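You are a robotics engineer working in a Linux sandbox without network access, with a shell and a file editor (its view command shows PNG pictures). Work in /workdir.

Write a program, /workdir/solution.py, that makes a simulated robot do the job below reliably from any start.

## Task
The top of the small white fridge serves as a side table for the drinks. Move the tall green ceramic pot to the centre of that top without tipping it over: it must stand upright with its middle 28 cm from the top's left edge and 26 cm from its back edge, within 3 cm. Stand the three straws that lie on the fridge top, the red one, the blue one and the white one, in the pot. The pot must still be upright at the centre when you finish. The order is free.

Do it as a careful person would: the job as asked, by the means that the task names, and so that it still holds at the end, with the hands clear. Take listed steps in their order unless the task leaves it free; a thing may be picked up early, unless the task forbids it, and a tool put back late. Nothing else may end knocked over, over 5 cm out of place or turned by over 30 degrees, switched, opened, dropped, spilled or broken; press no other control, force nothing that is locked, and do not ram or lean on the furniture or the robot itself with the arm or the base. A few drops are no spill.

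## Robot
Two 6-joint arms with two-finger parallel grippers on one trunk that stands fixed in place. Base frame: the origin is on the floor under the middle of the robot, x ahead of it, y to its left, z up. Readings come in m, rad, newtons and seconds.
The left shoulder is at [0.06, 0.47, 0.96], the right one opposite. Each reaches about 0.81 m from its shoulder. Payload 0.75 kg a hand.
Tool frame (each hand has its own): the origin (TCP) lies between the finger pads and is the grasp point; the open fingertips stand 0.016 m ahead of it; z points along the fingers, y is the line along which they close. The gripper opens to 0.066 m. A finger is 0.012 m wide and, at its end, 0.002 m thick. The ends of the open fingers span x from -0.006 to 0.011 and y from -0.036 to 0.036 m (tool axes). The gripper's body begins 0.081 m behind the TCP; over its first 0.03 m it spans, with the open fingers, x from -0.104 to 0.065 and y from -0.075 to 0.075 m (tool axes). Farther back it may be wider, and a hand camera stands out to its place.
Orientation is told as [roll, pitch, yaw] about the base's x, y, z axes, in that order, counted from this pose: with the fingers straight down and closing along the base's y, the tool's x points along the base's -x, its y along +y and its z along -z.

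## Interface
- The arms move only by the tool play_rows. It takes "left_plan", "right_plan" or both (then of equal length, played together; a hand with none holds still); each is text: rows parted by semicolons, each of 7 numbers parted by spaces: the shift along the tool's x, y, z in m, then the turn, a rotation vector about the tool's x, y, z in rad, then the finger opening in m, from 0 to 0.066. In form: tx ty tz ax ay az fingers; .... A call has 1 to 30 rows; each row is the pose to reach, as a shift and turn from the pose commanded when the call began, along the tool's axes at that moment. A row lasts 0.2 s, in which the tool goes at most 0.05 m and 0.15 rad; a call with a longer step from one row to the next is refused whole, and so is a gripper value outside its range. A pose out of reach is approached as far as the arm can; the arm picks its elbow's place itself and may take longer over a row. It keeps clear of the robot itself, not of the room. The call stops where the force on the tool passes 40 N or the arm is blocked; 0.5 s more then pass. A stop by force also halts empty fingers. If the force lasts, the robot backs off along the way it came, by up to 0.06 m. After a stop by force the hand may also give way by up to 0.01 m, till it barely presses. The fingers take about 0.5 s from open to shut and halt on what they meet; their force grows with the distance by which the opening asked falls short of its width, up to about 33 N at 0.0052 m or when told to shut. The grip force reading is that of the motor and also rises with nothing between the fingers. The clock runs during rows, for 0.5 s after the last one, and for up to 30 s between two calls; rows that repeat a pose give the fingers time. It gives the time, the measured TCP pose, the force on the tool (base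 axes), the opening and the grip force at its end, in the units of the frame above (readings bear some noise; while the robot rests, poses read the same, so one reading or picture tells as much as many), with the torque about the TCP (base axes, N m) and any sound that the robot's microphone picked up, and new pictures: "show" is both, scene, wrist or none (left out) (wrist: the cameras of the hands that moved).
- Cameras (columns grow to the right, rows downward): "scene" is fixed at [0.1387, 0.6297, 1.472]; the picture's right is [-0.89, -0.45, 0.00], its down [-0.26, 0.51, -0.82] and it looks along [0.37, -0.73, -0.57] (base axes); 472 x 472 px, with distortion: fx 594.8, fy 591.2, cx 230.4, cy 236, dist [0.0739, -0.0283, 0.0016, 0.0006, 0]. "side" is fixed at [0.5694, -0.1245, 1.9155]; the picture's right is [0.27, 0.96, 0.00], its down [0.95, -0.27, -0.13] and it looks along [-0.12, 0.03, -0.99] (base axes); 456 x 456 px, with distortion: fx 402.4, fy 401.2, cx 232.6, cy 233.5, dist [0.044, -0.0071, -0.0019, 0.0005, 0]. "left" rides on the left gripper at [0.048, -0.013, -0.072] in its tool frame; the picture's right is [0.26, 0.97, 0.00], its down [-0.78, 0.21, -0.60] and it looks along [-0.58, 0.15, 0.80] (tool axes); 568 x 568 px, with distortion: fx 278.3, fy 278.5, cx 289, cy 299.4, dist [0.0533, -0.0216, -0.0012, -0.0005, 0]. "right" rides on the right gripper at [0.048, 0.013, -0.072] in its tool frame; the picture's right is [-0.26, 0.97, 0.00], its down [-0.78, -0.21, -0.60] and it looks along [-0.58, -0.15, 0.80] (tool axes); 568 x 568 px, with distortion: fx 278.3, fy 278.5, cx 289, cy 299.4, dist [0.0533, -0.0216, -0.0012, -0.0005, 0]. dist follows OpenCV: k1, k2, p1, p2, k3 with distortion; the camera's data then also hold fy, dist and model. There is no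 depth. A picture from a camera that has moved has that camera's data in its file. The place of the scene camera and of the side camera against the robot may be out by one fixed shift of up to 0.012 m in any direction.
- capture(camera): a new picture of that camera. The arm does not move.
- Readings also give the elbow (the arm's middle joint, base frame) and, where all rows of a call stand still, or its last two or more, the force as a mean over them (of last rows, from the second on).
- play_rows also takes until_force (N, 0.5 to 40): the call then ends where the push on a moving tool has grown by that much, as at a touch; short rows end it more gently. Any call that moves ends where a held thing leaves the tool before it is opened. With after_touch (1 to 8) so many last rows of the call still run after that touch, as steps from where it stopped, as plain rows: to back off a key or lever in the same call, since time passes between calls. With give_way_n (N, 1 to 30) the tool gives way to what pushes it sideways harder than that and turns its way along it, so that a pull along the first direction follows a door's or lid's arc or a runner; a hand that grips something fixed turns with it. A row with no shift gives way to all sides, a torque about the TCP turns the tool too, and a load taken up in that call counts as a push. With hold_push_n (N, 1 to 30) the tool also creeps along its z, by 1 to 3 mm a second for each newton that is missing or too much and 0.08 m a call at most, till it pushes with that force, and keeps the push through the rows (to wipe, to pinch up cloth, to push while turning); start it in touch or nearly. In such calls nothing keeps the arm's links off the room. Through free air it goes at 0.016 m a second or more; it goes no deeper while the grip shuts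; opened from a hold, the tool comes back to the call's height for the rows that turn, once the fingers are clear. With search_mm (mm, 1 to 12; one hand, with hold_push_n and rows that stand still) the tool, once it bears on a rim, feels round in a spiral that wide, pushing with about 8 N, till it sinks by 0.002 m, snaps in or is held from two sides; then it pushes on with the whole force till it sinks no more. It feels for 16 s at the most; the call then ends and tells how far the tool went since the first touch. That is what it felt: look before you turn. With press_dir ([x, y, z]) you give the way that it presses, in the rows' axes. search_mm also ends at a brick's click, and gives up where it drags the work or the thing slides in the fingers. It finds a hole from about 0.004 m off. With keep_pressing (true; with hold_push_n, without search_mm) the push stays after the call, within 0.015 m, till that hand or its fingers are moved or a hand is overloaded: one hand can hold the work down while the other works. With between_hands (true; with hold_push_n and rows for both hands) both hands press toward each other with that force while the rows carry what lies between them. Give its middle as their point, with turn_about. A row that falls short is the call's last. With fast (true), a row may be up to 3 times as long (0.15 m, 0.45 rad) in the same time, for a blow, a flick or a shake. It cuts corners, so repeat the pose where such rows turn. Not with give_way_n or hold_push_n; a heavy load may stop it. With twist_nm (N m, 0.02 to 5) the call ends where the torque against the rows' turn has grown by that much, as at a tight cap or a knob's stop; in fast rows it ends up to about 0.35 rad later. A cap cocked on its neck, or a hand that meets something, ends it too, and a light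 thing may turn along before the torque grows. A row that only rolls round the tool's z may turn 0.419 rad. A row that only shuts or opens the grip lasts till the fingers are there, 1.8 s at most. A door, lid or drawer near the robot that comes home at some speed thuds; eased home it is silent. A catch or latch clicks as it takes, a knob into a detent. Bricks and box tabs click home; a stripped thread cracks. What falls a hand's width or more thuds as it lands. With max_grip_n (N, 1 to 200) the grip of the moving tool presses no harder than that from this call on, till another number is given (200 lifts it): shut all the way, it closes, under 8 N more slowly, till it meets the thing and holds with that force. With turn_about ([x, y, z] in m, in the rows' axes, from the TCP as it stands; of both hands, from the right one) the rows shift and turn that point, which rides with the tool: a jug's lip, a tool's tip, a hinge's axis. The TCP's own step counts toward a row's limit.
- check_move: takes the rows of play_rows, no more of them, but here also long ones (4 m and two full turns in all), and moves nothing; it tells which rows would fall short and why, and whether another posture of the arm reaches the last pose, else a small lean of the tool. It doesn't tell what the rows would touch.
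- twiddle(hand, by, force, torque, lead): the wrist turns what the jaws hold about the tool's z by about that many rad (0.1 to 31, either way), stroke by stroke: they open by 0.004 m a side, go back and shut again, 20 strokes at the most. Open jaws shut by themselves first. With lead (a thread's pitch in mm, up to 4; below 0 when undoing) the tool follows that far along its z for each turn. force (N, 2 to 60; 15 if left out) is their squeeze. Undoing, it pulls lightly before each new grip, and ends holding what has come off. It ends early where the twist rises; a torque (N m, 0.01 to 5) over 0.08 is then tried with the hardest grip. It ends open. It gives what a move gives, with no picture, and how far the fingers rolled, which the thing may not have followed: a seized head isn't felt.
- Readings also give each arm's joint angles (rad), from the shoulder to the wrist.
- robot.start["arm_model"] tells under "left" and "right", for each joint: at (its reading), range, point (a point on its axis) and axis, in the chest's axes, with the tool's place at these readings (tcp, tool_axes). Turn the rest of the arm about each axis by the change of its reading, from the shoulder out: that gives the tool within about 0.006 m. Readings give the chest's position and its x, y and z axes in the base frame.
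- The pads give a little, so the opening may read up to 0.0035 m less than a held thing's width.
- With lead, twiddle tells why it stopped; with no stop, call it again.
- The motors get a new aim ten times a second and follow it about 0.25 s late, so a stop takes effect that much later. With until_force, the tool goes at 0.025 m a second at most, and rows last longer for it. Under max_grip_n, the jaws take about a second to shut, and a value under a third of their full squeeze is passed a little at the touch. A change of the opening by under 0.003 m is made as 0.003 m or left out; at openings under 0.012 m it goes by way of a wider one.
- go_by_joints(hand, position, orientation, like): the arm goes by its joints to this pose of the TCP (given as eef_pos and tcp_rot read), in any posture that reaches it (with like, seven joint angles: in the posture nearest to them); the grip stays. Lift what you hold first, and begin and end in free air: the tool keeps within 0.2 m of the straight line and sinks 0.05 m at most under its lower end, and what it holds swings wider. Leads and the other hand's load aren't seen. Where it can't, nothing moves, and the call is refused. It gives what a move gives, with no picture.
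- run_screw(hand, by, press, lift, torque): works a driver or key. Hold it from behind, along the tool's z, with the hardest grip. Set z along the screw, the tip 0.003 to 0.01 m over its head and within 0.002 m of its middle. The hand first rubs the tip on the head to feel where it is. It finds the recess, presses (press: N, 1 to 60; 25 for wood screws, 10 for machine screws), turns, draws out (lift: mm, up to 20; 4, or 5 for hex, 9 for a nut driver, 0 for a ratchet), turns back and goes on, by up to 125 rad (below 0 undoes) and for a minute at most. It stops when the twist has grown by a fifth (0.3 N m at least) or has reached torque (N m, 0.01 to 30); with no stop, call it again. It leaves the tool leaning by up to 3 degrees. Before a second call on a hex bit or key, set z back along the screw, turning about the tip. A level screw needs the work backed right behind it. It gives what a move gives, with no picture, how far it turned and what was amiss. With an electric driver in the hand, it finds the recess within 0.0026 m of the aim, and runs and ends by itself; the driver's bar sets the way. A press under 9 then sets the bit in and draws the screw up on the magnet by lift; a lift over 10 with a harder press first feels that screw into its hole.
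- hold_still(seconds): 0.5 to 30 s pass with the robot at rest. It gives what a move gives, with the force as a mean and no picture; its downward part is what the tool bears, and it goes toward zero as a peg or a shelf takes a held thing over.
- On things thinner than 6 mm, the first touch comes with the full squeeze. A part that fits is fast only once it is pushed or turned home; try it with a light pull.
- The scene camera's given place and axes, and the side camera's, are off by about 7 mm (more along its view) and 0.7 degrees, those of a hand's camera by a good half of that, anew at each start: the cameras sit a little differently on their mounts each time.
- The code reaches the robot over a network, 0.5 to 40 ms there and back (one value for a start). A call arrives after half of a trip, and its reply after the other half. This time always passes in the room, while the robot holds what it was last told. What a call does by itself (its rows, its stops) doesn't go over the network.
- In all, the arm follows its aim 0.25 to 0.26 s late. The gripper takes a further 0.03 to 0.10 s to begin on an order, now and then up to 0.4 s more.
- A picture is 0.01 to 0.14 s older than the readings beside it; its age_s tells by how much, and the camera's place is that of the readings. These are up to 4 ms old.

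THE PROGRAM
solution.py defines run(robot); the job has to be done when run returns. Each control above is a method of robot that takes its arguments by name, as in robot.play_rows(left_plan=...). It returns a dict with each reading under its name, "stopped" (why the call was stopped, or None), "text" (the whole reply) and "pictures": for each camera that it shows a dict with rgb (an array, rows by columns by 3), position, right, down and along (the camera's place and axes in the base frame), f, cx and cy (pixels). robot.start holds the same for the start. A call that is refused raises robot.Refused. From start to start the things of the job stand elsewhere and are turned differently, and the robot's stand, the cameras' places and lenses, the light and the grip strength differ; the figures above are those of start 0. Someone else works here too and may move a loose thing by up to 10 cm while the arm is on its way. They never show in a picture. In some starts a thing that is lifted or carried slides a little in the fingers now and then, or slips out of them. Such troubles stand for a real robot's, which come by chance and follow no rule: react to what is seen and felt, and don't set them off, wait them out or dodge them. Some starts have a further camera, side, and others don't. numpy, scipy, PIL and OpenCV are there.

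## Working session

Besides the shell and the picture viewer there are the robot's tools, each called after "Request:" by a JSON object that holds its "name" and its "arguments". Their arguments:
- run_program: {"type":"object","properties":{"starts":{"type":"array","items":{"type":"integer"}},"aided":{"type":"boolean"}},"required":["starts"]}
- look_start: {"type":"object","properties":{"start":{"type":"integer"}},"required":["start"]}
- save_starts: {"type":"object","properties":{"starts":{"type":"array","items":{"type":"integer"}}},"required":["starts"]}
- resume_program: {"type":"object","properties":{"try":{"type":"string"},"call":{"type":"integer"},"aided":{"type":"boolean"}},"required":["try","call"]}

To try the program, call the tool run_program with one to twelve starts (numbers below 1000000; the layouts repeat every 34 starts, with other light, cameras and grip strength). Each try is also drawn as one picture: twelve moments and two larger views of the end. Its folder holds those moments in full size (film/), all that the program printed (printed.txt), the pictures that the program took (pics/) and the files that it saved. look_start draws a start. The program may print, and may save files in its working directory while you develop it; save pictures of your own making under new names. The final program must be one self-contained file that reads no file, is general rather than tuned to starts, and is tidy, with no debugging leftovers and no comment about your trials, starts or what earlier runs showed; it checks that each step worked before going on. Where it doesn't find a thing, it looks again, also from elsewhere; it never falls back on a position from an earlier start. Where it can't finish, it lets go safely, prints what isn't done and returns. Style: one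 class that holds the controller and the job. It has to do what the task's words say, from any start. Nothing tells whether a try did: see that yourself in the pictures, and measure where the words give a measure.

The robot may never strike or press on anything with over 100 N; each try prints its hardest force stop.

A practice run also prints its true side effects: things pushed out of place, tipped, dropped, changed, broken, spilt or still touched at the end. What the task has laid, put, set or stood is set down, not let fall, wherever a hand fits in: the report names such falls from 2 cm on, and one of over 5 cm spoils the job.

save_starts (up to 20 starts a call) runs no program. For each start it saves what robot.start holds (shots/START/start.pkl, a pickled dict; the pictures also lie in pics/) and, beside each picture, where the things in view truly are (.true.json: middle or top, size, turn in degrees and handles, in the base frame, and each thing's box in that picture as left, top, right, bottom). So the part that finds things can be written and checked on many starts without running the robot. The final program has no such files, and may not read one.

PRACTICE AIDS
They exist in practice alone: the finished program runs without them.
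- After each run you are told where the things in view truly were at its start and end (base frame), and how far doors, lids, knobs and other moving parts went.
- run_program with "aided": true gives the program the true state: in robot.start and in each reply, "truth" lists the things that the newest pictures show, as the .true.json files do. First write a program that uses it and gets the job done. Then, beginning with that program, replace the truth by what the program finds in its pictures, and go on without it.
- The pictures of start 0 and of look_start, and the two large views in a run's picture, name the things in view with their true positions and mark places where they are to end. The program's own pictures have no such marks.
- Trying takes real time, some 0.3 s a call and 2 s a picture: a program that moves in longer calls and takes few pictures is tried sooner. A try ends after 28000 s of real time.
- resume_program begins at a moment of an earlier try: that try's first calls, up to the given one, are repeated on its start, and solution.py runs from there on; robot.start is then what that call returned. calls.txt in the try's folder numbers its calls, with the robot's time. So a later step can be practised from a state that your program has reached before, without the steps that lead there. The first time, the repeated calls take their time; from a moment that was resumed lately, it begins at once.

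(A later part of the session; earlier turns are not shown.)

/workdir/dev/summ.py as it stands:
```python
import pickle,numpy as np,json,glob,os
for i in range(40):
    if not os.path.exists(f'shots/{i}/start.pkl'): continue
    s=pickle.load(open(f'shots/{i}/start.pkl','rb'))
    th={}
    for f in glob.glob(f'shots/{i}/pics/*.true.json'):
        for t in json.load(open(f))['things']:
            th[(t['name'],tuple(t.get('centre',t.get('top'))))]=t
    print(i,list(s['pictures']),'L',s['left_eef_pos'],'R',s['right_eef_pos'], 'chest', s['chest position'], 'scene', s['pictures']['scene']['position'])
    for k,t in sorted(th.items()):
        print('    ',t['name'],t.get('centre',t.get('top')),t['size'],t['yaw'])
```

```bash
cd /workdir; sed -i "s/t\['size'\],t\['yaw'\])/t.get('size'),t.get('yaw'), '' if 'size' in t else t)/" dev/summ.py; python3 dev/summ.py | grep -v "0.038, 0.038"
```

```text
0 ['scene', 'right', 'left', 'side'] L [0.2823, 0.0694, 1.0799] R [0.3316, -0.2556, 1.1176] chest [0.0, -0.0001, 0.9601] scene [0.1387 0.6297 1.472 ]
     dish brush [0.38, 0.41, 0.93] [0.25, 0.05, 0.039] -85.0 
     fridge top [0.6, -0.06, 0.85] [0.53, 0.5] -90.0 
     straw [0.578, -0.22, 0.853] [0.006, 0.006, 0.197] -90.0 
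     straw [0.578, -0.15, 0.853] [0.006, 0.006, 0.197] -90.0 
     straw [0.598, -0.29, 0.853] [0.006, 0.006, 0.197] -90.0 
     straw cup [0.397, 0.086, 0.898] [0.064, 0.062, 0.095] -170.0 
1 ['scene', 'right', 'left', 'side'] L [0.2838, 0.0573, 1.0442] R [0.2786, -0.2185, 1.1324] chest [-0.0, 0.0, 0.9599] scene [0.2533 0.5588 1.6117]
     dish brush [0.38, 0.41, 0.93] [0.25, 0.05, 0.039] -85.0 
     fridge top [0.6, -0.06, 0.85] [0.53, 0.5] -90.0 
     straw [0.578, -0.22, 0.853] [0.006, 0.006, 0.197] -90.0 
     straw [0.578, -0.15, 0.853] [0.006, 0.006, 0.197] -90.0 
     straw [0.598, -0.29, 0.853] [0.006, 0.006, 0.197] -90.0 
     straw cup [0.411, -0.057, 0.898] [0.064, 0.062, 0.095] 155.0 
2 ['scene', 'right', 'left', 'side'] L [0.3731, 0.6575, 1.0685] R [0.2788, -0.2184, 1.1414] chest [-0.0001, -0.0, 0.9599] scene [ 0.5648 -0.431   1.8504]
     dish brush [0.38, 0.41, 0.93] [0.25, 0.05, 0.039] -85.0 
     dish cloth [0.572, 0.438, 0.911] None None {'name': 'dish cloth', 'centre': [0.572, 0.438, 0.911], 'corners': [[0.692, 0.325, 0.911], [0.684, 0.562, 0.911], [0.445, 0.556, 0.913], [0.452, 0.319, 0.911]], 'top_z': 0.913, 'own_corners': [[0.445, 0.556, 0.913], [0.452, 0.319, 0.911], [0.692, 0.325, 0.911], [0.684, 0.562, 0.911]], 'lies_open': 1.0, 'box': [-14, 197, 152, 398]}
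     fridge top [0.6, -0.06, 0.85] [0.53, 0.5] -90.0 
     sponge [0.402, 0.571, 0.926] None None {'name': 'sponge', 'centre': [0.402, 0.571, 0.926], 'corners': [[0.441, 0.535, 0.927], [0.42, 0.622, 0.913], [0.362, 0.607, 0.927], [0.383, 0.52, 0.939]], 'top_z': 0.942, 'box': [72, 133, 234, 240]}
     straw [0.578, -0.22, 0.853] [0.006, 0.006, 0.197] -90.0 
     straw [0.578, -0.15, 0.853] [0.006, 0.006, 0.197] -90.0 
     straw [0.598, -0.29, 0.853] [0.006, 0.006, 0.197] -90.0 
     straw cup [0.541, -0.004, 0.898] [0.064, 0.062, 0.095] -81.0 
3 ['scene', 'right', 'left', 'side'] L [0.3771, 0.6479, 1.0329] R [0.3309, -0.256, 1.1061] chest [0.0001, 0.0001, 0.96] scene [0.1995 1.0952 1.9853]
     dish brush [0.38, 0.41, 0.93] [0.25, 0.05, 0.039] -85.0 
     dish cloth [0.572, 0.438, 0.911] None None {'name': 'dish cloth', 'centre': [0.572, 0.438, 0.911], 'corners': [[0.692, 0.325, 0.911], [0.684, 0.562, 0.911], [0.444, 0.556, 0.913], [0.452, 0.319, 0.911]], 'top_z': 0.913, 'own_corners': [[0.444, 0.556, 0.913], [0.452, 0.319, 0.911], [0.692, 0.325, 0.911], [0.684, 0.562, 0.911]], 'lies_open': 1.0, 'box': [-14, 215, 153, 425]}
     dish soap [0.78, 0.48, 1.022] [0.078, 0.05, 0.225] -98.0 
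     fridge top [0.6, -0.06, 0.85] [0.53, 0.5] -90.0 
     sponge [0.402, 0.571, 0.926] None None {'name': 'sponge', 'centre': [0.402, 0.571, 0.926], 'corners': [[0.441, 0.535, 0.927], [0.42, 0.622, 0.913], [0.362, 0.607, 0.927], [0.383, 0.52, 0.939]], 'top_z': 0.942, 'box': [65, 145, 249, 270]}
     straw [0.578, -0.22, 0.853] [0.006, 0.006, 0.197] -90.0 
     straw [0.578, -0.15, 0.853] [0.006, 0.006, 0.197] -90.0 
     straw [0.598, -0.29, 0.853] [0.006, 0.006, 0.197] -90.0 
     straw cup [0.46, -0.035, 0.898] [0.064, 0.062, 0.095] -178.0 
4 ['scene', 'right', 'left', 'side'] L [0.358, 0.679, 1.0327] R [0.3556, -0.2192, 1.0461] chest [0.0, 0.0001, 0.96] scene [0.5584 0.9681 1.7146]
     dish brush [0.38, 0.41, 0.93] [0.25, 0.05, 0.039] -85.0 
     dish cloth [0.572, 0.438, 0.911] None None {'name': 'dish cloth', 'centre': [0.572, 0.438, 0.911], 'corners': [[0.692, 0.325, 0.911], [0.684, 0.562, 0.911], [0.445, 0.556, 0.913], [0.452, 0.319, 0.911]], 'top_z': 0.913, 'own_corners': [[0.445, 0.556, 0.913], [0.452, 0.319, 0.911], [0.692, 0.325, 0.911], [0.684, 0.562, 0.911]], 'lies_open': 1.0, 'box': [-14, 223, 133, 416]}
     fridge top [0.6, -0.06, 0.85] [0.53, 0.5] -90.0 
     sponge [0.402, 0.571, 0.926] None None {'name': 'sponge', 'centre': [0.402, 0.571, 0.926], 'corners': [[0.441, 0.535, 0.927], [0.42, 0.622, 0.913], [0.362, 0.607, 0.927], [0.383, 0.52, 0.939]], 'top_z': 0.942, 'box': [5, 143, 206, 247]}
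     straw [0.578, -0.22, 0.853] [0.006, 0.006, 0.197] -90.0 
     straw [0.578, -0.15, 0.853] [0.006, 0.006, 0.197] -90.0 
     straw [0.598, -0.29, 0.853] [0.006, 0.006, 0.197] -90.0 
     straw cup [0.444, 0.138, 0.898] [0.064, 0.062, 0.095] 138.0 
5 ['scene', 'right', 'left', 'side'] L [0.3579, 0.6778, 1.0321] R [0.3174, -0.1566, 1.0712] chest [0.0001, -0.0, 0.9599] scene [0.242  0.9396 1.6171]
     dish brush [0.38, 0.41, 0.93] [0.25, 0.05, 0.039] -85.0 
     dish cloth [0.572, 0.438, 0.911] None None {'name': 'dish cloth', 'centre': [0.572, 0.438, 0.911], 'corners': [[0.692, 0.325, 0.911], [0.684, 0.562, 0.911], [0.444, 0.556, 0.913], [0.452, 0.319, 0.911]], 'top_z': 0.913, 'own_corners': [[0.444, 0.556, 0.913], [0.452, 0.319, 0.911], [0.692, 0.325, 0.911], [0.684, 0.562, 0.911]], 'lies_open': 1.0, 'box': [-14, 235, 113, 424]}
     fridge top [0.6, -0.06, 0.85] [0.53, 0.5] -90.0 
     sponge [0.402, 0.571, 0.926] None None {'name': 'sponge', 'centre': [0.402, 0.571, 0.926], 'corners': [[0.441, 0.535, 0.927], [0.42, 0.622, 0.913], [0.362, 0.607, 0.927], [0.383, 0.52, 0.939]], 'top_z': 0.942, 'box': [-14, 141, 184, 243]}
     straw [0.578, -0.22, 0.853] [0.006, 0.006, 0.197] -90.0 
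     straw [0.578, -0.15, 0.853] [0.006, 0.006, 0.197] -90.0 
     straw [0.598, -0.29, 0.853] [0.006, 0.006, 0.197] -90.0 
     straw cup [0.592, 0.115, 0.898] [0.064, 0.062, 0.095] -171.0 
6 ['scene', 'right', 'left', 'side'] L [0.2785, 0.0833, 1.1059] R [0.2943, -0.1976, 1.1184] chest [-0.0, 0.0, 0.9602] scene [0.3446 0.5359 1.6404]
     dish brush [0.38, 0.41, 0.93] [0.25, 0.05, 0.039] -85.0 
     fridge top [0.6, -0.06, 0.85] [0.53, 0.5] -90.0 
     straw [0.578, -0.22, 0.853] [0.006, 0.006, 0.197] -90.0 
     straw [0.578, -0.15, 0.853] [0.006, 0.006, 0.197] -90.0 
     straw [0.598, -0.29, 0.853] [0.006, 0.006, 0.197] -90.0 
     straw cup [0.453, 0.053, 0.898] [0.064, 0.062, 0.095] 126.0 
7 ['scene', 'right', 'left', 'side'] L [0.3624, 0.6715, 1.0319] R [0.4066, -0.2624, 1.0455] chest [-0.0, 0.0001, 0.96] scene [0.1943 0.7315 1.7893]
     dish brush [0.38, 0.41, 0.93] [0.25, 0.05, 0.039] -85.0 
     dish cloth [0.572, 0.438, 0.911] None None {'name': 'dish cloth', 'centre': [0.572, 0.438, 0.911], 'corners': [[0.692, 0.325, 0.911], [0.684, 0.562, 0.911], [0.444, 0.556, 0.913], [0.452, 0.319, 0.911]], 'top_z': 0.913, 'own_corners': [[0.444, 0.556, 0.913], [0.452, 0.319, 0.911], [0.692, 0.325, 0.911], [0.684, 0.562, 0.911]], 'lies_open': 1.0, 'box': [-14, 237, 148, 423]}
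     fridge top [0.6, -0.06, 0.85] [0.53, 0.5] -90.0 
     sponge [0.402, 0.571, 0.926] None None {'name': 'sponge', 'centre': [0.402, 0.571, 0.926], 'corners': [[0.441, 0.535, 0.927], [0.42, 0.622, 0.913], [0.362, 0.607, 0.927], [0.383, 0.52, 0.939]], 'top_z': 0.942, 'box': [13, 156, 210, 271]}
     straw [0.578, -0.22, 0.853] [0.006, 0.006, 0.197] -90.0 
     straw [0.578, -0.15, 0.853] [0.006, 0.006, 0.197] -90.0 
     straw [0.598, -0.29, 0.853] [0.006, 0.006, 0.197] -90.0 
     straw cup [0.548, 0.079, 0.898] [0.064, 0.062, 0.095] -150.0 
8 ['scene', 'right', 'left', 'side'] L [0.3609, 0.6739, 1.0311] R [0.3138, -0.1643, 1.0454] chest [0.0, -0.0001, 0.9599] scene [ 0.1496 -0.3992  1.7749]
     dish brush [0.38, 0.41, 0.93] [0.25, 0.05, 0.039] -85.0 
     dish cloth [0.572, 0.438, 0.911] None None {'name': 'dish cloth', 'centre': [0.572, 0.438, 0.911], 'corners': [[0.692, 0.325, 0.911], [0.684, 0.562, 0.911], [0.444, 0.556, 0.913], [0.452, 0.319, 0.911]], 'top_z': 0.913, 'own_corners': [[0.444, 0.556, 0.913], [0.452, 0.319, 0.911], [0.692, 0.325, 0.911], [0.684, 0.562, 0.911]], 'lies_open': 1.0, 'box': [-14, 344, 119, 438]}
     fridge top [0.6, -0.06, 0.85] [0.53, 0.5] -90.0 
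     sponge [0.402, 0.571, 0.926] None None {'name': 'sponge', 'centre': [0.402, 0.571, 0.926], 'corners': [[0.441, 0.535, 0.927], [0.42, 0.622, 0.913], [0.362, 0.607, 0.927], [0.383, 0.52, 0.939]], 'top_z': 0.942, 'box': [-14, 158, 190, 244]}
     straw [0.578, -0.22, 0.853] [0.006, 0.006, 0.197] -90.0 
     straw [0.578, -0.15, 0.853] [0.006, 0.006, 0.197] -90.0 
     straw [0.598, -0.29, 0.853] [0.006, 0.006, 0.197] -90.0 
     straw cup [0.516, 0.101, 0.898] [0.064, 0.062, 0.095] -106.0 
9 ['scene', 'right', 'left', 'side'] L [0.3574, 0.6792, 1.0386] R [0.3707, -0.2485, 1.0464] chest [-0.0002, 0.0, 0.9601] scene [0.7629 1.1092 2.0446]
     dish brush [0.38, 0.41, 0.93] [0.25, 0.05, 0.039] -85.0 
     dish cloth [0.572, 0.438, 0.911] None None {'name': 'dish cloth', 'centre': [0.572, 0.438, 0.911], 'corners': [[0.692, 0.325, 0.911], [0.684, 0.562, 0.911], [0.445, 0.556, 0.913], [0.452, 0.319, 0.911]], 'top_z': 0.913, 'own_corners': [[0.445, 0.556, 0.913], [0.452, 0.319, 0.911], [0.692, 0.325, 0.911], [0.684, 0.562, 0.911]], 'lies_open': 1.0, 'box': [-14, 227, 135, 414]}
     fridge top [0.6, -0.06, 0.85] [0.53, 0.5] -90.0 
     sponge [0.402, 0.571, 0.926] None None {'name': 'sponge', 'centre': [0.402, 0.571, 0.926], 'corners': [[0.441, 0.535, 0.927], [0.42, 0.622, 0.913], [0.362, 0.607, 0.927], [0.383, 0.52, 0.939]], 'top_z': 0.942, 'box': [7, 147, 201, 263]}
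     straw [0.578, -0.22, 0.853] [0.006, 0.006, 0.197] -90.0 
     straw [0.578, -0.15, 0.853] [0.006, 0.006, 0.197] -90.0 
     straw [0.598, -0.29, 0.853] [0.006, 0.006, 0.197] -90.0 
     straw cup [0.431, 0.142, 0.898] [0.064, 0.062, 0.095] 172.0 
10 ['scene', 'right', 'left', 'side'] L [0.3691, 0.6621, 1.0339] R [0.2783, -0.2188, 1.1556] chest [-0.0, 0.0001, 0.96] scene [0.215  1.0212 2.0391]
     dish brush [0.38, 0.41, 0.93] [0.25, 0.05, 0.039] -85.0 
     dish cloth [0.572, 0.438, 0.911] None None {'name': 'dish cloth', 'centre': [0.572, 0.438, 0.911], 'corners': [[0.692, 0.325, 0.911], [0.684, 0.562, 0.911], [0.445, 0.556, 0.913], [0.452, 0.319, 0.911]], 'top_z': 0.913, 'own_corners': [[0.445, 0.556, 0.913], [0.452, 0.319, 0.911], [0.692, 0.325, 0.911], [0.684, 0.562, 0.911]], 'lies_open': 1.0, 'box': [-14, 228, 160, 424]}
     fridge top [0.6, -0.06, 0.85] [0.53, 0.5] -90.0 
     sponge [0.402, 0.571, 0.926] None None {'name': 'sponge', 'centre': [0.402, 0.571, 0.926], 'corners': [[0.441, 0.535, 0.927], [0.42, 0.622, 0.913], [0.362, 0.607, 0.927], [0.383, 0.52, 0.939]], 'top_z': 0.942, 'box': [41, 149, 232, 265]}
     straw [0.578, -0.22, 0.853] [0.006, 0.006, 0.197] -90.0 
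     straw [0.578, -0.15, 0.853] [0.006, 0.006, 0.197] -90.0 
     straw [0.598, -0.29, 0.853] [0.006, 0.006, 0.197] -90.0 
     straw cup [0.531, 0.03, 0.898] [0.064, 0.062, 0.095] -101.0 
11 ['scene', 'right', 'left', 'side'] L [0.2885, 0.0279, 1.0439] R [0.3143, -0.2772, 1.146] chest [-0.0, 0.0, 0.9601] scene [0.312  0.4105 1.7443]
     dish brush [0.38, 0.41, 0.93] [0.25, 0.05, 0.039] -85.0 
     fridge top [0.6, -0.06, 0.85] [0.53, 0.5] -90.0 
     straw [0.578, -0.22, 0.853] [0.006, 0.006, 0.197] -90.0 
     straw [0.578, -0.15, 0.853] [0.006, 0.006, 0.197] -90.0 
     straw [0.598, -0.29, 0.853] [0.006, 0.006, 0.197] -90.0 
     straw cup [0.427, -0.058, 0.898] [0.064, 0.062, 0.095] -110.0 
12 ['scene', 'right', 'left', 'side'] L [0.2898, -0.0071, 1.0433] R [0.4011, -0.4203, 1.1142] chest [0.0001, -0.0, 0.9599] scene [0.3639 0.7759 1.8206]
     dish brush [0.38, 0.31, 0.93] [0.25, 0.05, 0.039] -85.0 
     fridge top [0.6, -0.16, 0.85] [0.53, 0.5] -90.0 
     straw [0.578, -0.32, 0.853] [0.006, 0.006, 0.197] -90.0 
     straw [0.578, -0.25, 0.853] [0.006, 0.006, 0.197] -90.0 
     straw [0.598, -0.39, 0.853] [0.006, 0.006, 0.197] -90.0 
     straw cup [0.411, -0.034, 0.898] [0.064, 0.062, 0.095] -81.0 
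13 ['scene', 'right', 'left', 'side'] L [0.3343, 0.1174, 1.0438] R [0.307, -0.1765, 1.0679] chest [-0.0, 0.0002, 0.9599] scene [0.5636 0.5429 1.6442]
     dish brush [0.38, 0.41, 0.93] [0.25, 0.05, 0.039] -85.0 
     dish cloth [0.572, 0.438, 0.911] None None {'name': 'dish cloth', 'centre': [0.572, 0.438, 0.911], 'corners': [[0.692, 0.325, 0.911], [0.684, 0.562, 0.911], [0.445, 0.556, 0.913], [0.452, 0.319, 0.911]], 'top_z': 0.913, 'own_corners': [[0.445, 0.556, 0.913], [0.452, 0.319, 0.911], [0.692, 0.325, 0.911], [0.684, 0.562, 0.911]], 'lies_open': 1.0, 'box': [363, 336, 591, 445]}
     fridge top [0.6, -0.06, 0.85] [0.53, 0.5] -90.0 
     straw [0.578, -0.22, 0.853] [0.006, 0.006, 0.197] -90.0 
     straw [0.578, -0.15, 0.853] [0.006, 0.006, 0.197] -90.0 
     straw [0.598, -0.29, 0.853] [0.006, 0.006, 0.197] -90.0 
     straw cup [0.487, 0.084, 0.898] [0.064, 0.062, 0.095] 26.0 
14 ['scene', 'right', 'left', 'side'] L [0.3561, 0.6815, 1.0381] R [0.318, -0.1558, 1.0724] chest [0.0002, -0.0001, 0.96] scene [0.6649 0.9125 1.7374]
     dish brush [0.38, 0.41, 0.93] [0.25, 0.05, 0.039] -85.0 
     dish cloth [0.572, 0.438, 0.911] None None {'name': 'dish cloth', 'centre': [0.572, 0.438, 0.911], 'corners': [[0.692, 0.325, 0.911], [0.684, 0.562, 0.911], [0.444, 0.556, 0.913], [0.452, 0.319, 0.911]], 'top_z': 0.913, 'own_corners': [[0.444, 0.556, 0.913], [0.452, 0.319, 0.911], [0.692, 0.325, 0.911], [0.684, 0.562, 0.911]], 'lies_open': 1.0, 'box': [-14, 300, 160, 438]}
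     fridge top [0.6, -0.06, 0.85] [0.53, 0.5] -90.0 
     sponge [0.402, 0.571, 0.926] None None {'name': 'sponge', 'centre': [0.402, 0.571, 0.926], 'corners': [[0.441, 0.535, 0.927], [0.42, 0.622, 0.913], [0.362, 0.607, 0.927], [0.383, 0.52, 0.939]], 'top_z': 0.942, 'box': [19, 169, 210, 279]}
     straw [0.578, -0.22, 0.853] [0.006, 0.006, 0.197] -90.0 
     straw [0.578, -0.15, 0.853] [0.006, 0.006, 0.197] -90.0 
     straw [0.598, -0.29, 0.853] [0.006, 0.006, 0.197] -90.0 
     straw cup [0.526, 0.142, 0.898] [0.064, 0.062, 0.095] 136.0 
15 ['scene', 'right', 'left', 'side'] L [0.3308, 0.7137, 1.0323] R [0.3337, -0.1181, 1.0447] chest [0.0001, -0.0, 0.9602] scene [0.4529 1.2143 1.9719]
     dish brush [0.38, 0.46, 0.93] [0.25, 0.05, 0.039] -85.0 
     dish cloth [0.572, 0.488, 0.911] None None {'name': 'dish cloth', 'centre': [0.572, 0.488, 0.911], 'corners': [[0.692, 0.375, 0.911], [0.684, 0.612, 0.911], [0.445, 0.606, 0.913], [0.452, 0.369, 0.911]], 'top_z': 0.913, 'own_corners': [[0.445, 0.606, 0.913], [0.452, 0.369, 0.911], [0.692, 0.375, 0.911], [0.684, 0.612, 0.911]], 'lies_open': 1.0, 'box': [-14, 337, 139, 429]}
     fridge top [0.6, -0.01, 0.85] [0.53, 0.5] -90.0 
     sponge [0.402, 0.621, 0.926] None None {'name': 'sponge', 'centre': [0.402, 0.621, 0.926], 'corners': [[0.441, 0.585, 0.927], [0.42, 0.672, 0.913], [0.362, 0.657, 0.927], [0.383, 0.57, 0.939]], 'top_z': 0.942, 'box': [32, 194, 210, 302]}
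     straw [0.578, -0.17, 0.853] [0.006, 0.006, 0.197] -90.0 
     straw [0.578, -0.1, 0.853] [0.006, 0.006, 0.197] -90.0 
     straw [0.598, -0.24, 0.853] [0.006, 0.006, 0.197] -90.0 
     straw cup [0.511, 0.234, 0.898] [0.064, 0.062, 0.095] -174.0 
16 ['scene', 'right', 'left', 'side'] L [0.3468, 0.6937, 1.0326] R [0.3896, -0.2258, 1.0455] chest [0.0, 0.0001, 0.96] scene [0.5048 0.8423 1.7987]
< truncated lines 136-199 >
... 0.0001, 0.96] scene [ 0.617  -0.5609  1.7111]
     dish brush [0.38, 0.41, 0.93] [0.25, 0.05, 0.039] -85.0 
     fridge top [0.6, -0.06, 0.85] [0.53, 0.5] -90.0 
     straw [0.578, -0.22, 0.853] [0.006, 0.006, 0.197] -90.0 
     straw [0.578, -0.15, 0.853] [0.006, 0.006, 0.197] -90.0 
     straw [0.598, -0.29, 0.853] [0.006, 0.006, 0.197] -90.0 
     straw cup [0.611, 0.055, 0.898] [0.064, 0.062, 0.095] 158.0 
25 ['scene', 'right', 'left', 'side'] L [0.375, 0.6514, 1.029] R [0.3459, -0.2357, 1.0832] chest [0.0002, 0.0001, 0.9601] scene [0.2917 0.9874 1.6345]
     dish brush [0.38, 0.36, 0.93] [0.25, 0.05, 0.039] -85.0 
     dish cloth [0.572, 0.388, 0.911] None None {'name': 'dish cloth', 'centre': [0.572, 0.388, 0.911], 'corners': [[0.692, 0.275, 0.911], [0.684, 0.512, 0.911], [0.444, 0.506, 0.913], [0.452, 0.269, 0.911]], 'top_z': 0.913, 'own_corners': [[0.444, 0.506, 0.913], [0.452, 0.269, 0.911], [0.692, 0.275, 0.911], [0.684, 0.512, 0.911]], 'lies_open': 1.0, 'box': [-14, 309, 120, 449]}
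     fridge top [0.6, -0.11, 0.85] [0.53, 0.5] -90.0 
     sponge [0.402, 0.521, 0.926] None None {'name': 'sponge', 'centre': [0.402, 0.521, 0.926], 'corners': [[0.441, 0.485, 0.927], [0.42, 0.572, 0.913], [0.362, 0.557, 0.927], [0.383, 0.47, 0.939]], 'top_z': 0.942, 'box': [-14, 144, 148, 219]}
     straw [0.578, -0.27, 0.853] [0.006, 0.006, 0.197] -90.0 
     straw [0.578, -0.2, 0.853] [0.006, 0.006, 0.197] -90.0 
     straw [0.598, -0.34, 0.853] [0.006, 0.006, 0.197] -90.0 
     straw cup [0.411, 0.095, 0.898] [0.064, 0.062, 0.095] 139.0 
26 ['scene', 'right', 'left', 'side'] L [0.2822, 0.0682, 1.045] R [0.3383, -0.2463, 1.0836] chest [0.0002, -0.0, 0.9602] scene [0.7187 0.6078 1.5917]
     dish brush [0.38, 0.41, 0.93] [0.25, 0.05, 0.039] -85.0 
     fridge top [0.6, -0.06, 0.85] [0.53, 0.5] -90.0 
     straw [0.578, -0.22, 0.853] [0.006, 0.006, 0.197] -90.0 
     straw [0.578, -0.15, 0.853] [0.006, 0.006, 0.197] -90.0 
     straw [0.598, -0.29, 0.853] [0.006, 0.006, 0.197] -90.0 
     straw cup [0.377, 0.136, 0.898] [0.064, 0.062, 0.095] -90.0 
27 ['scene', 'right', 'left', 'side'] L [0.364, 0.6698, 1.0343] R [0.3117, -0.1684, 1.1172] chest [0.0001, -0.0002, 0.9601] scene [0.1166 0.8057 1.7471]
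     dish brush [0.38, 0.41, 0.93] [0.25, 0.05, 0.039] -85.0 
     dish cloth [0.572, 0.438, 0.911] None None {'name': 'dish cloth', 'centre': [0.572, 0.438, 0.911], 'corners': [[0.692, 0.325, 0.911], [0.684, 0.562, 0.911], [0.445, 0.556, 0.913], [0.452, 0.319, 0.911]], 'top_z': 0.913, 'own_corners': [[0.445, 0.556, 0.913], [0.452, 0.319, 0.911], [0.692, 0.325, 0.911], [0.684, 0.562, 0.911]], 'lies_open': 1.0, 'box': [-14, 221, 149, 413]}
     fridge top [0.6, -0.06, 0.85] [0.53, 0.5] -90.0 
     sponge [0.402, 0.571, 0.926] None None {'name': 'sponge', 'centre': [0.402, 0.571, 0.926], 'corners': [[0.441, 0.535, 0.927], [0.42, 0.622, 0.913], [0.362, 0.607, 0.927], [0.383, 0.52, 0.939]], 'top_z': 0.942, 'box': [29, 146, 221, 264]}
     straw [0.578, -0.22, 0.853] [0.006, 0.006, 0.197] -90.0 
     straw [0.578, -0.15, 0.853] [0.006, 0.006, 0.197] -90.0 
     straw [0.598, -0.29, 0.853] [0.006, 0.006, 0.197] -90.0 
     straw cup [0.451, 0.087, 0.898] [0.064, 0.062, 0.095] 11.0 
28 ['scene', 'right', 'left', 'side'] L [0.3644, 0.6686, 1.0305] R [0.3145, -0.1626, 1.0682] chest [-0.0002, 0.0, 0.9598] scene [0.2278 0.9776 2.0747]
     dish brush [0.38, 0.41, 0.93] [0.25, 0.05, 0.039] -85.0 
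     dish cloth [0.572, 0.438, 0.911] None None {'name': 'dish cloth', 'centre': [0.572, 0.438, 0.911], 'corners': [[0.692, 0.325, 0.911], [0.684, 0.562, 0.911], [0.444, 0.556, 0.913], [0.452, 0.319, 0.911]], 'top_z': 0.913, 'own_corners': [[0.444, 0.556, 0.913], [0.452, 0.319, 0.911], [0.692, 0.325, 0.911], [0.684, 0.562, 0.911]], 'lies_open': 1.0, 'box': [-14, 244, 129, 432]}
     fridge top [0.6, -0.06, 0.85] [0.53, 0.5] -90.0 
     sponge [0.402, 0.571, 0.926] None None {'name': 'sponge', 'centre': [0.402, 0.571, 0.926], 'corners': [[0.441, 0.535, 0.927], [0.42, 0.622, 0.913], [0.362, 0.607, 0.927], [0.383, 0.52, 0.939]], 'top_z': 0.942, 'box': [-12, 152, 201, 274]}
     straw [0.578, -0.22, 0.853] [0.006, 0.006, 0.197] -90.0 
     straw [0.578, -0.15, 0.853] [0.006, 0.006, 0.197] -90.0 
     straw [0.598, -0.29, 0.853] [0.006, 0.006, 0.197] -90.0 
     straw cup [0.599, 0.052, 0.898] [0.064, 0.062, 0.095] -59.0 
29 ['scene', 'right', 'left', 'side'] L [0.3311, 0.1252, 1.0452] R [0.3555, -0.2209, 1.046] chest [0.0001, 0.0, 0.9599] scene [0.716  0.5455 1.6307]
     dish brush [0.38, 0.41, 0.93] [0.25, 0.05, 0.039] -85.0 
     dish cloth [0.572, 0.438, 0.911] None None {'name': 'dish cloth', 'centre': [0.572, 0.438, 0.911], 'corners': [[0.692, 0.325, 0.911], [0.684, 0.562, 0.911], [0.445, 0.556, 0.913], [0.452, 0.319, 0.911]], 'top_z': 0.913, 'own_corners': [[0.445, 0.556, 0.913], [0.452, 0.319, 0.911], [0.692, 0.325, 0.911], [0.684, 0.562, 0.911]], 'lies_open': 1.0, 'box': [348, 342, 591, 453]}
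     fridge top [0.6, -0.06, 0.85] [0.53, 0.5] -90.0 
     straw [0.578, -0.22, 0.853] [0.006, 0.006, 0.197] -90.0 
     straw [0.578, -0.15, 0.853] [0.006, 0.006, 0.197] -90.0 
     straw [0.598, -0.29, 0.853] [0.006, 0.006, 0.197] -90.0 
     straw cup [0.453, 0.133, 0.898] [0.064, 0.062, 0.095] -145.0 
30 ['scene', 'right', 'left', 'side'] L [0.3758, 0.6498, 1.031] R [0.406, -0.3353, 1.0719] chest [0.0003, 0.0002, 0.9602] scene [0.1535 0.9217 1.5841]
     dish brush [0.38, 0.36, 0.93] [0.25, 0.05, 0.039] -85.0 
     dish cloth [0.572, 0.388, 0.911] None None {'name': 'dish cloth', 'centre': [0.572, 0.388, 0.911], 'corners': [[0.692, 0.275, 0.911], [0.684, 0.512, 0.911], [0.444, 0.506, 0.913], [0.452, 0.269, 0.911]], 'top_z': 0.913, 'own_corners': [[0.444, 0.506, 0.913], [0.452, 0.269, 0.911], [0.692, 0.275, 0.911], [0.684, 0.512, 0.911]], 'lies_open': 1.0, 'box': [-14, 336, 64, 405]}
     fridge top [0.6, -0.11, 0.85] [0.53, 0.5] -90.0 
     sponge [0.402, 0.521, 0.926] None None {'name': 'sponge', 'centre': [0.402, 0.521, 0.926], 'corners': [[0.441, 0.485, 0.927], [0.42, 0.572, 0.913], [0.362, 0.557, 0.927], [0.383, 0.47, 0.939]], 'top_z': 0.942, 'box': [-14, 119, 155, 237]}
     straw [0.578, -0.27, 0.853] [0.006, 0.006, 0.197] -90.0 
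     straw [0.578, -0.2, 0.853] [0.006, 0.006, 0.197] -90.0 
     straw [0.598, -0.34, 0.853] [0.006, 0.006, 0.197] -90.0 
     straw cup [0.506, 0.064, 0.898] [0.064, 0.062, 0.095] -112.0 
31 ['scene', 'right', 'left', 'side'] L [0.3892, 0.625, 1.029] R [0.3528, -0.3482, 1.0675] chest [0.0001, -0.0, 0.9601] scene [0.2634 0.71   1.851 ]
     dish brush [0.38, 0.31, 0.93] [0.25, 0.05, 0.039] -85.0 
     dish cloth [0.572, 0.338, 0.911] None None {'name': 'dish cloth', 'centre': [0.572, 0.338, 0.911], 'corners': [[0.692, 0.225, 0.911], [0.684, 0.462, 0.911], [0.444, 0.456, 0.913], [0.452, 0.219, 0.911]], 'top_z': 0.913, 'own_corners': [[0.444, 0.456, 0.913], [0.452, 0.219, 0.911], [0.692, 0.225, 0.911], [0.684, 0.462, 0.911]], 'lies_open': 1.0, 'box': [-14, 226, 42, 406]}
     fridge top [0.6, -0.16, 0.85] [0.53, 0.5] -90.0 
     sponge [0.402, 0.471, 0.926] None None {'name': 'sponge', 'centre': [0.402, 0.471, 0.926], 'corners': [[0.441, 0.435, 0.927], [0.42, 0.522, 0.913], [0.362, 0.507, 0.927], [0.383, 0.42, 0.939]], 'top_z': 0.942, 'box': [-14, 88, 137, 228]}
     straw [0.578, -0.32, 0.853] [0.006, 0.006, 0.197] -90.0 
     straw [0.578, -0.25, 0.853] [0.006, 0.006, 0.197] -90.0 
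     straw [0.598, -0.39, 0.853] [0.006, 0.006, 0.197] -90.0 
     straw cup [0.454, 0.038, 0.898] [0.064, 0.062, 0.095] -72.0 
32 ['scene', 'right', 'left', 'side'] L [0.3649, 0.667, 1.0332] R [0.3061, -0.1773, 1.1007] chest [-0.0, -0.0, 0.9601] scene [ 0.3449 -0.489   1.762 ]
     dish brush [0.38, 0.41, 0.93] [0.25, 0.05, 0.039] -85.0 
     dish cloth [0.572, 0.438, 0.911] None None {'name': 'dish cloth', 'centre': [0.572, 0.438, 0.911], 'corners': [[0.692, 0.325, 0.911], [0.684, 0.562, 0.911], [0.444, 0.556, 0.913], [0.452, 0.319, 0.911]], 'top_z': 0.913, 'own_corners': [[0.444, 0.556, 0.913], [0.452, 0.319, 0.911], [0.692, 0.325, 0.911], [0.684, 0.562, 0.911]], 'lies_open': 1.0, 'box': [-14, 233, 124, 437]}
     fridge top [0.6, -0.06, 0.85] [0.53, 0.5] -90.0 
     sponge [0.402, 0.571, 0.926] None None {'name': 'sponge', 'centre': [0.402, 0.571, 0.926], 'corners': [[0.441, 0.535, 0.927], [0.42, 0.622, 0.913], [0.362, 0.607, 0.927], [0.383, 0.52, 0.939]], 'top_z': 0.942, 'box': [5, 147, 212, 275]}
     straw [0.578, -0.22, 0.853] [0.006, 0.006, 0.197] -90.0 
     straw [0.578, -0.15, 0.853] [0.006, 0.006, 0.197] -90.0 
     straw [0.598, -0.29, 0.853] [0.006, 0.006, 0.197] -90.0 
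     straw cup [0.619, 0.046, 0.898] [0.064, 0.062, 0.095] -25.0 
33 ['scene', 'right', 'left', 'side'] L [0.3531, 0.6853, 1.0356] R [0.2923, -0.2008, 1.1112] chest [0.0001, -0.0001, 0.9598] scene [0.3267 0.7613 1.8376]
     dish brush [0.38, 0.41, 0.93] [0.25, 0.05, 0.039] -85.0 
     dish cloth [0.572, 0.438, 0.911] None None {'name': 'dish cloth', 'centre': [0.572, 0.438, 0.911], 'corners': [[0.692, 0.325, 0.911], [0.684, 0.562, 0.911], [0.445, 0.556, 0.913], [0.452, 0.319, 0.911]], 'top_z': 0.913, 'own_corners': [[0.445, 0.556, 0.913], [0.452, 0.319, 0.911], [0.692, 0.325, 0.911], [0.684, 0.562, 0.911]], 'lies_open': 1.0, 'box': [-14, 189, 130, 392]}
     fridge top [0.6, -0.06, 0.85] [0.53, 0.5] -90.0 
     sponge [0.402, 0.571, 0.926] None None {'name': 'sponge', 'centre': [0.402, 0.571, 0.926], 'corners': [[0.441, 0.535, 0.927], [0.42, 0.622, 0.913], [0.362, 0.607, 0.927], [0.383, 0.52, 0.939]], 'top_z': 0.942, 'box': [4, 113, 201, 245]}
     straw [0.578, -0.22, 0.853] [0.006, 0.006, 0.197] -90.0 
     straw [0.578, -0.15, 0.853] [0.006, 0.006, 0.197] -90.0 
     straw [0.598, -0.29, 0.853] [0.006, 0.006, 0.197] -90.0 
     straw cup [0.563, 0.16, 0.898] [0.064, 0.062, 0.095] 110.0 
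34 ['scene', 'right', 'left', 'side'] L [0.2834, 0.063, 1.0444] R [0.3041, -0.1824, 1.129] chest [-0.0, -0.0, 0.9601] scene [ 0.7447 -0.5489  1.7356]
     dish brush [0.38, 0.41, 0.93] [0.25, 0.05, 0.039] -85.0 
     fridge top [0.6, -0.06, 0.85] [0.53, 0.5] -90.0 
     straw [0.578, -0.22, 0.853] [0.006, 0.006, 0.197] -90.0 
     straw [0.578, -0.15, 0.853] [0.006, 0.006, 0.197] -90.0 
     straw [0.598, -0.29, 0.853] [0.006, 0.006, 0.197] -90.0 
     straw cup [0.397, 0.086, 0.898] [0.064, 0.062, 0.095] -170.0 
35 ['scene', 'right', 'left', 'side'] L [0.2888, 0.0179, 1.0433] R [0.2932, -0.1983, 1.1369] chest [-0.0001, 0.0, 0.9601] scene [0.2454 0.8421 1.8341]
     dish brush [0.38, 0.41, 0.93] [0.25, 0.05, 0.039] -85.0 
     fridge top [0.6, -0.06, 0.85] [0.53, 0.5] -90.0 
     straw [0.578, -0.22, 0.853] [0.006, 0.006, 0.197] -90.0 
     straw [0.578, -0.15, 0.853] [0.006, 0.006, 0.197] -90.0 
     straw [0.598, -0.29, 0.853] [0.006, 0.006, 0.197] -90.0 
     straw cup [0.411, -0.057, 0.898] [0.064, 0.062, 0.095] 155.0 
36 ['scene', 'right', 'left', 'side'] L [0.3724, 0.657, 1.0519] R [0.3632, -0.2074, 1.0458] chest [-0.0, 0.0, 0.9599] scene [0.3774 1.0541 2.044 ]
     dish brush [0.38, 0.41, 0.93] [0.25, 0.05, 0.039] -85.0 
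     dish cloth [0.572, 0.438, 0.911] None None {'name': 'dish cloth', 'centre': [0.572, 0.438, 0.911], 'corners': [[0.692, 0.325, 0.911], [0.684, 0.562, 0.911], [0.445, 0.556, 0.913], [0.452, 0.319, 0.911]], 'top_z': 0.913, 'own_corners': [[0.445, 0.556, 0.913], [0.452, 0.319, 0.911], [0.692, 0.325, 0.911], [0.684, 0.562, 0.911]], 'lies_open': 1.0, 'box': [-14, 211, 133, 416]}
     dish soap [0.78, 0.48, 1.022] [0.078, 0.05, 0.225] -98.0 
     fridge top [0.6, -0.06, 0.85] [0.53, 0.5] -90.0 
     sponge [0.402, 0.571, 0.926] None None {'name': 'sponge', 'centre': [0.402, 0.571, 0.926], 'corners': [[0.441, 0.535, 0.927], [0.42, 0.622, 0.913], [0.362, 0.607, 0.927], [0.383, 0.52, 0.939]], 'top_z': 0.942, 'box': [16, 123, 215, 247]}
     straw [0.578, -0.22, 0.853] [0.006, 0.006, 0.197] -90.0 
     straw [0.578, -0.15, 0.853] [0.006, 0.006, 0.197] -90.0 
     straw [0.598, -0.29, 0.853] [0.006, 0.006, 0.197] -90.0 
     straw cup [0.541, -0.004, 0.898] [0.064, 0.062, 0.095] -81.0 
37 ['scene', 'right', 'left', 'side'] L [0.2855, 0.0512, 1.0443] R [0.3755, -0.2668, 1.0462] chest [-0.0001, 0.0002, 0.96] scene [0.622  0.6042 1.5848]
     dish brush [0.38, 0.41, 0.93] [0.25, 0.05, 0.039] -85.0 
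     fridge top [0.6, -0.06, 0.85] [0.53, 0.5] -90.0 
     straw [0.578, -0.22, 0.853] [0.006, 0.006, 0.197] -90.0 
     straw [0.578, -0.15, 0.853] [0.006, 0.006, 0.197] -90.0 
     straw [0.598, -0.29, 0.853] [0.006, 0.006, 0.197] -90.0 
     straw cup [0.46, -0.035, 0.898] [0.064, 0.062, 0.095] -178.0 
38 ['scene', 'right', 'left', 'side'] L [0.3579, 0.6792, 1.0331] R [0.429, -0.2943, 1.0458] chest [0.0, 0.0001, 0.9599] scene [0.5487 0.9313 1.7548]
     dish brush [0.38, 0.41, 0.93] [0.25, 0.05, 0.039] -85.0 
     dish cloth [0.572, 0.438, 0.911] None None {'name': 'dish cloth', 'centre': [0.572, 0.438, 0.911], 'corners': [[0.692, 0.325, 0.911], [0.684, 0.562, 0.911], [0.445, 0.556, 0.913], [0.452, 0.319, 0.911]], 'top_z': 0.913, 'own_corners': [[0.445, 0.556, 0.913], [0.452, 0.319, 0.911], [0.692, 0.325, 0.911], [0.684, 0.562, 0.911]], 'lies_open': 1.0, 'box': [-14, 232, 137, 422]}
     fridge top [0.6, -0.06, 0.85] [0.53, 0.5] -90.0 
     sponge [0.402, 0.571, 0.926] None None {'name': 'sponge', 'centre': [0.402, 0.571, 0.926], 'corners': [[0.441, 0.535, 0.927], [0.42, 0.622, 0.913], [0.362, 0.607, 0.927], [0.383, 0.52, 0.939]], 'top_z': 0.942, 'box': [5, 151, 207, 259]}
     straw [0.578, -0.22, 0.853] [0.006, 0.006, 0.197] -90.0 
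     straw [0.578, -0.15, 0.853] [0.006, 0.006, 0.197] -90.0 
     straw [0.598, -0.29, 0.853] [0.006, 0.006, 0.197] -90.0 
     straw cup [0.444, 0.138, 0.898] [0.064, 0.062, 0.095] 138.0 
39 ['scene', 'right', 'left', 'side'] L [0.3582, 0.6783, 1.039] R [0.3162, -0.1589, 1.0456] chest [0.0, 0.0, 0.9599] scene [ 0.1296 -0.4311  1.7097]
     dish brush [0.38, 0.41, 0.93] [0.25, 0.05, 0.039] -85.0 
     dish cloth [0.572, 0.438, 0.911] None None {'name': 'dish cloth', 'centre': [0.572, 0.438, 0.911], 'corners': [[0.692, 0.325, 0.911], [0.684, 0.562, 0.911], [0.444, 0.556, 0.913], [0.452, 0.319, 0.911]], 'top_z': 0.913, 'own_corners': [[0.444, 0.556, 0.913], [0.452, 0.319, 0.911], [0.692, 0.325, 0.911], [0.684, 0.562, 0.911]], 'lies_open': 1.0, 'box': [-14, 230, 114, 416]}
     fridge top [0.6, -0.06, 0.85] [0.53, 0.5] -90.0 
     sponge [0.402, 0.571, 0.926] None None {'name': 'sponge', 'centre': [0.402, 0.571, 0.926], 'corners': [[0.441, 0.535, 0.927], [0.42, 0.622, 0.913], [0.362, 0.607, 0.927], [0.383, 0.52, 0.939]], 'top_z': 0.942, 'box': [-14, 142, 180, 230]}
     straw [0.578, -0.22, 0.853] [0.006, 0.006, 0.197] -90.0 
     straw [0.578, -0.15, 0.853] [0.006, 0.006, 0.197] -90.0 
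     straw [0.598, -0.29, 0.853] [0.006, 0.006, 0.197] -90.0 
     straw cup [0.592, 0.115, 0.898] [0.064, 0.062, 0.095] -171.0 
```

```bash
cd /workdir; cat > dev/common.py <<'E'
import pickle,numpy as np,json,glob,os
def load(i):
    s=pickle.load(open(f'/workdir/shots/{i}/start.pkl','rb'))
    th={}
    for f in glob.glob(f'/workdir/shots/{i}/pics/*.true.json'):
        for t in json.load(open(f))['things']:
            th[(t['name'],tuple(t.get('centre',t.get('top'))))]=t
    T={'straws':[]}
    for t in th.values():
        if t['name']=='fridge top': T['top']=np.array(t['top']); T['topyaw']=t['yaw']
        elif t['name']=='straw cup' and 'centre' in t: T['cup']=np.array(t['centre'])
        elif t['name']=='straw': T['straws'].append(np.array(t['centre']))
    T['straws'].sort(key=lambda p:-p[1])
    return s,T
E
cat > dev/summ.py <<'E'
from common import *
for i in range(34):
    s,T=load(i)
    print(i,len(s['pictures']),'top',T['top'][:2],T['topyaw'],'cup rel',np.round(T['cup']-T['top'],3)[:2],'straws',[np.round(p-T['top'],3)[:2].tolist() for p in T['straws']], 'f',s['pictures']['left']['f'], s['pictures']['left']['rgb'].shape[0])
E
cd dev; python3 summ.py
cat > sheet.py <<'E'
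from common import *
import cv2,sys
def sheet(cam,ids,out,sz=330,cols=5):
    ims=[]
    for i in ids:
        s,T=load(i); im=s['pictures'][cam]['rgb'][:,:,::-1].copy()
        im=cv2.resize(im,(sz,sz),interpolation=cv2.INTER_AREA); cv2.putText(im,str(i),(5,20),0,0.7,(0,255,255),2); ims.append(im)
    while len(ims)%cols: ims.append(np.zeros_like(ims[0]))
    cv2.imwrite(out,np.vstack([np.hstack(ims[k:k+cols]) for k in range(0,len(ims),cols)]))
sheet('scene',range(20),'sheet_scene.png'); sheet('side',range(20),'sheet_side.png'); sheet('right',range(20),'sheet_right.png')
E
python3 sheet.py
```

```text
0 4 top [ 0.6  -0.06] -90.0 cup rel [-0.203  0.146] straws [[-0.022, -0.09], [-0.022, -0.16], [-0.002, -0.23]] f 278.3 568
1 4 top [ 0.6  -0.06] -90.0 cup rel [-0.189  0.003] straws [[-0.022, -0.09], [-0.022, -0.16], [-0.002, -0.23]] f 278.3 568
2 4 top [ 0.6  -0.06] -90.0 cup rel [-0.059  0.056] straws [[-0.022, -0.09], [-0.022, -0.16], [-0.002, -0.23]] f 278.3 568
3 4 top [ 0.6  -0.06] -90.0 cup rel [-0.14   0.025] straws [[-0.022, -0.09], [-0.022, -0.16], [-0.002, -0.23]] f 278.3 568
4 4 top [ 0.6  -0.06] -90.0 cup rel [-0.156  0.198] straws [[-0.022, -0.09], [-0.022, -0.16], [-0.002, -0.23]] f 278.3 568
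5 4 top [ 0.6  -0.06] -90.0 cup rel [-0.008  0.175] straws [[-0.022, -0.09], [-0.022, -0.16], [-0.002, -0.23]] f 278.3 568
6 4 top [ 0.6  -0.06] -90.0 cup rel [-0.147  0.113] straws [[-0.022, -0.09], [-0.022, -0.16], [-0.002, -0.23]] f 278.3 568
7 4 top [ 0.6  -0.06] -90.0 cup rel [-0.052  0.139] straws [[-0.022, -0.09], [-0.022, -0.16], [-0.002, -0.23]] f 278.3 568
8 4 top [ 0.6  -0.06] -90.0 cup rel [-0.084  0.161] straws [[-0.022, -0.09], [-0.022, -0.16], [-0.002, -0.23]] f 278.3 568
9 4 top [ 0.6  -0.06] -90.0 cup rel [-0.169  0.202] straws [[-0.022, -0.09], [-0.022, -0.16], [-0.002, -0.23]] f 278.3 568
10 4 top [ 0.6  -0.06] -90.0 cup rel [-0.069  0.09 ] straws [[-0.022, -0.09], [-0.022, -0.16], [-0.002, -0.23]] f 278.3 568
11 4 top [ 0.6  -0.06] -90.0 cup rel [-0.173  0.002] straws [[-0.022, -0.09], [-0.022, -0.16], [-0.002, -0.23]] f 278.3 568
12 4 top [ 0.6  -0.16] -90.0 cup rel [-0.189  0.126] straws [[-0.022, -0.09], [-0.022, -0.16], [-0.002, -0.23]] f 278.3 568
13 4 top [ 0.6  -0.06] -90.0 cup rel [-0.113  0.144] straws [[-0.022, -0.09], [-0.022, -0.16], [-0.002, -0.23]] f 278.3 568
14 4 top [ 0.6  -0.06] -90.0 cup rel [-0.074  0.202] straws [[-0.022, -0.09], [-0.022, -0.16], [-0.002, -0.23]] f 278.3 568
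15 4 top [ 0.6  -0.01] -90.0 cup rel [-0.089  0.244] straws [[-0.022, -0.09], [-0.022, -0.16], [-0.002, -0.23]] f 278.3 568
16 4 top [ 0.6  -0.01] -90.0 cup rel [-0.026  0.118] straws [[-0.022, -0.09], [-0.022, -0.16], [-0.002, -0.23]] f 278.3 568
17 4 top [ 0.6  -0.11] -90.0 cup rel [-0.167  0.19 ] straws [[-0.022, -0.09], [-0.022, -0.16], [-0.002, -0.23]] f 278.3 568
18 4 top [ 0.6  -0.06] -90.0 cup rel [-0.01   0.179] straws [[-0.022, -0.09], [-0.022, -0.16], [-0.002, -0.23]] f 278.3 568
19 4 top [ 0.6  -0.06] -90.0 cup rel [-0.031  0.211] straws [[-0.022, -0.09], [-0.022, -0.16], [-0.002, -0.23]] f 278.3 568
20 4 top [ 0.6  -0.06] -90.0 cup rel [-0.104  0.062] straws [[-0.022, -0.09], [-0.022, -0.16], [-0.002, -0.23]] f 278.3 568
21 4 top [ 0.6  -0.06] -90.0 cup rel [-0.197 -0.008] straws [[-0.022, -0.09], [-0.022, -0.16], [-0.002, -0.23]] f 278.3 568
22 4 top [ 0.6  -0.06] -90.0 cup rel [-0.087  0.218] straws [[-0.022, -0.09], [-0.022, -0.16], [-0.002, -0.23]] f 278.3 568
23 4 top [ 0.6  -0.06] -90.0 cup rel [-0.137  0.19 ] straws [[-0.022, -0.09], [-0.022, -0.16], [-0.002, -0.23]] f 278.3 568
24 4 top [ 0.6  -0.06] -90.0 cup rel [0.011 0.115] straws [[-0.022, -0.09], [-0.022, -0.16], [-0.002, -0.23]] f 278.3 568
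25 4 top [ 0.6  -0.11] -90.0 cup rel [-0.189  0.205] straws [[-0.022, -0.09], [-0.022, -0.16], [-0.002, -0.23]] f 278.3 568
26 4 top [ 0.6  -0.06] -90.0 cup rel [-0.223  0.196] straws [[-0.022, -0.09], [-0.022, -0.16], [-0.002, -0.23]] f 278.3 568
27 4 top [ 0.6  -0.06] -90.0 cup rel [-0.149  0.147] straws [[-0.022, -0.09], [-0.022, -0.16], [-0.002, -0.23]] f 278.3 568
28 4 top [ 0.6  -0.06] -90.0 cup rel [-0.001  0.112] straws [[-0.022, -0.09], [-0.022, -0.16], [-0.002, -0.23]] f 278.3 568
29 4 top [ 0.6  -0.06] -90.0 cup rel [-0.147  0.193] straws [[-0.022, -0.09], [-0.022, -0.16], [-0.002, -0.23]] f 278.3 568
30 4 top [ 0.6  -0.11] -90.0 cup rel [-0.094  0.174] straws [[-0.022, -0.09], [-0.022, -0.16], [-0.002, -0.23]] f 278.3 568
31 4 top [ 0.6  -0.16] -90.0 cup rel [-0.146  0.198] straws [[-0.022, -0.09], [-0.022, -0.16], [-0.002, -0.23]] f 278.3 568
32 4 top [ 0.6  -0.06] -90.0 cup rel [0.019 0.106] straws [[-0.022, -0.09], [-0.022, -0.16], [-0.002, -0.23]] f 278.3 568
33 4 top [ 0.6  -0.06] -90.0 cup rel [-0.037  0.22 ] straws [[-0.022, -0.09], [-0.022, -0.16], [-0.002, -0.23]] f 278.3 568
```

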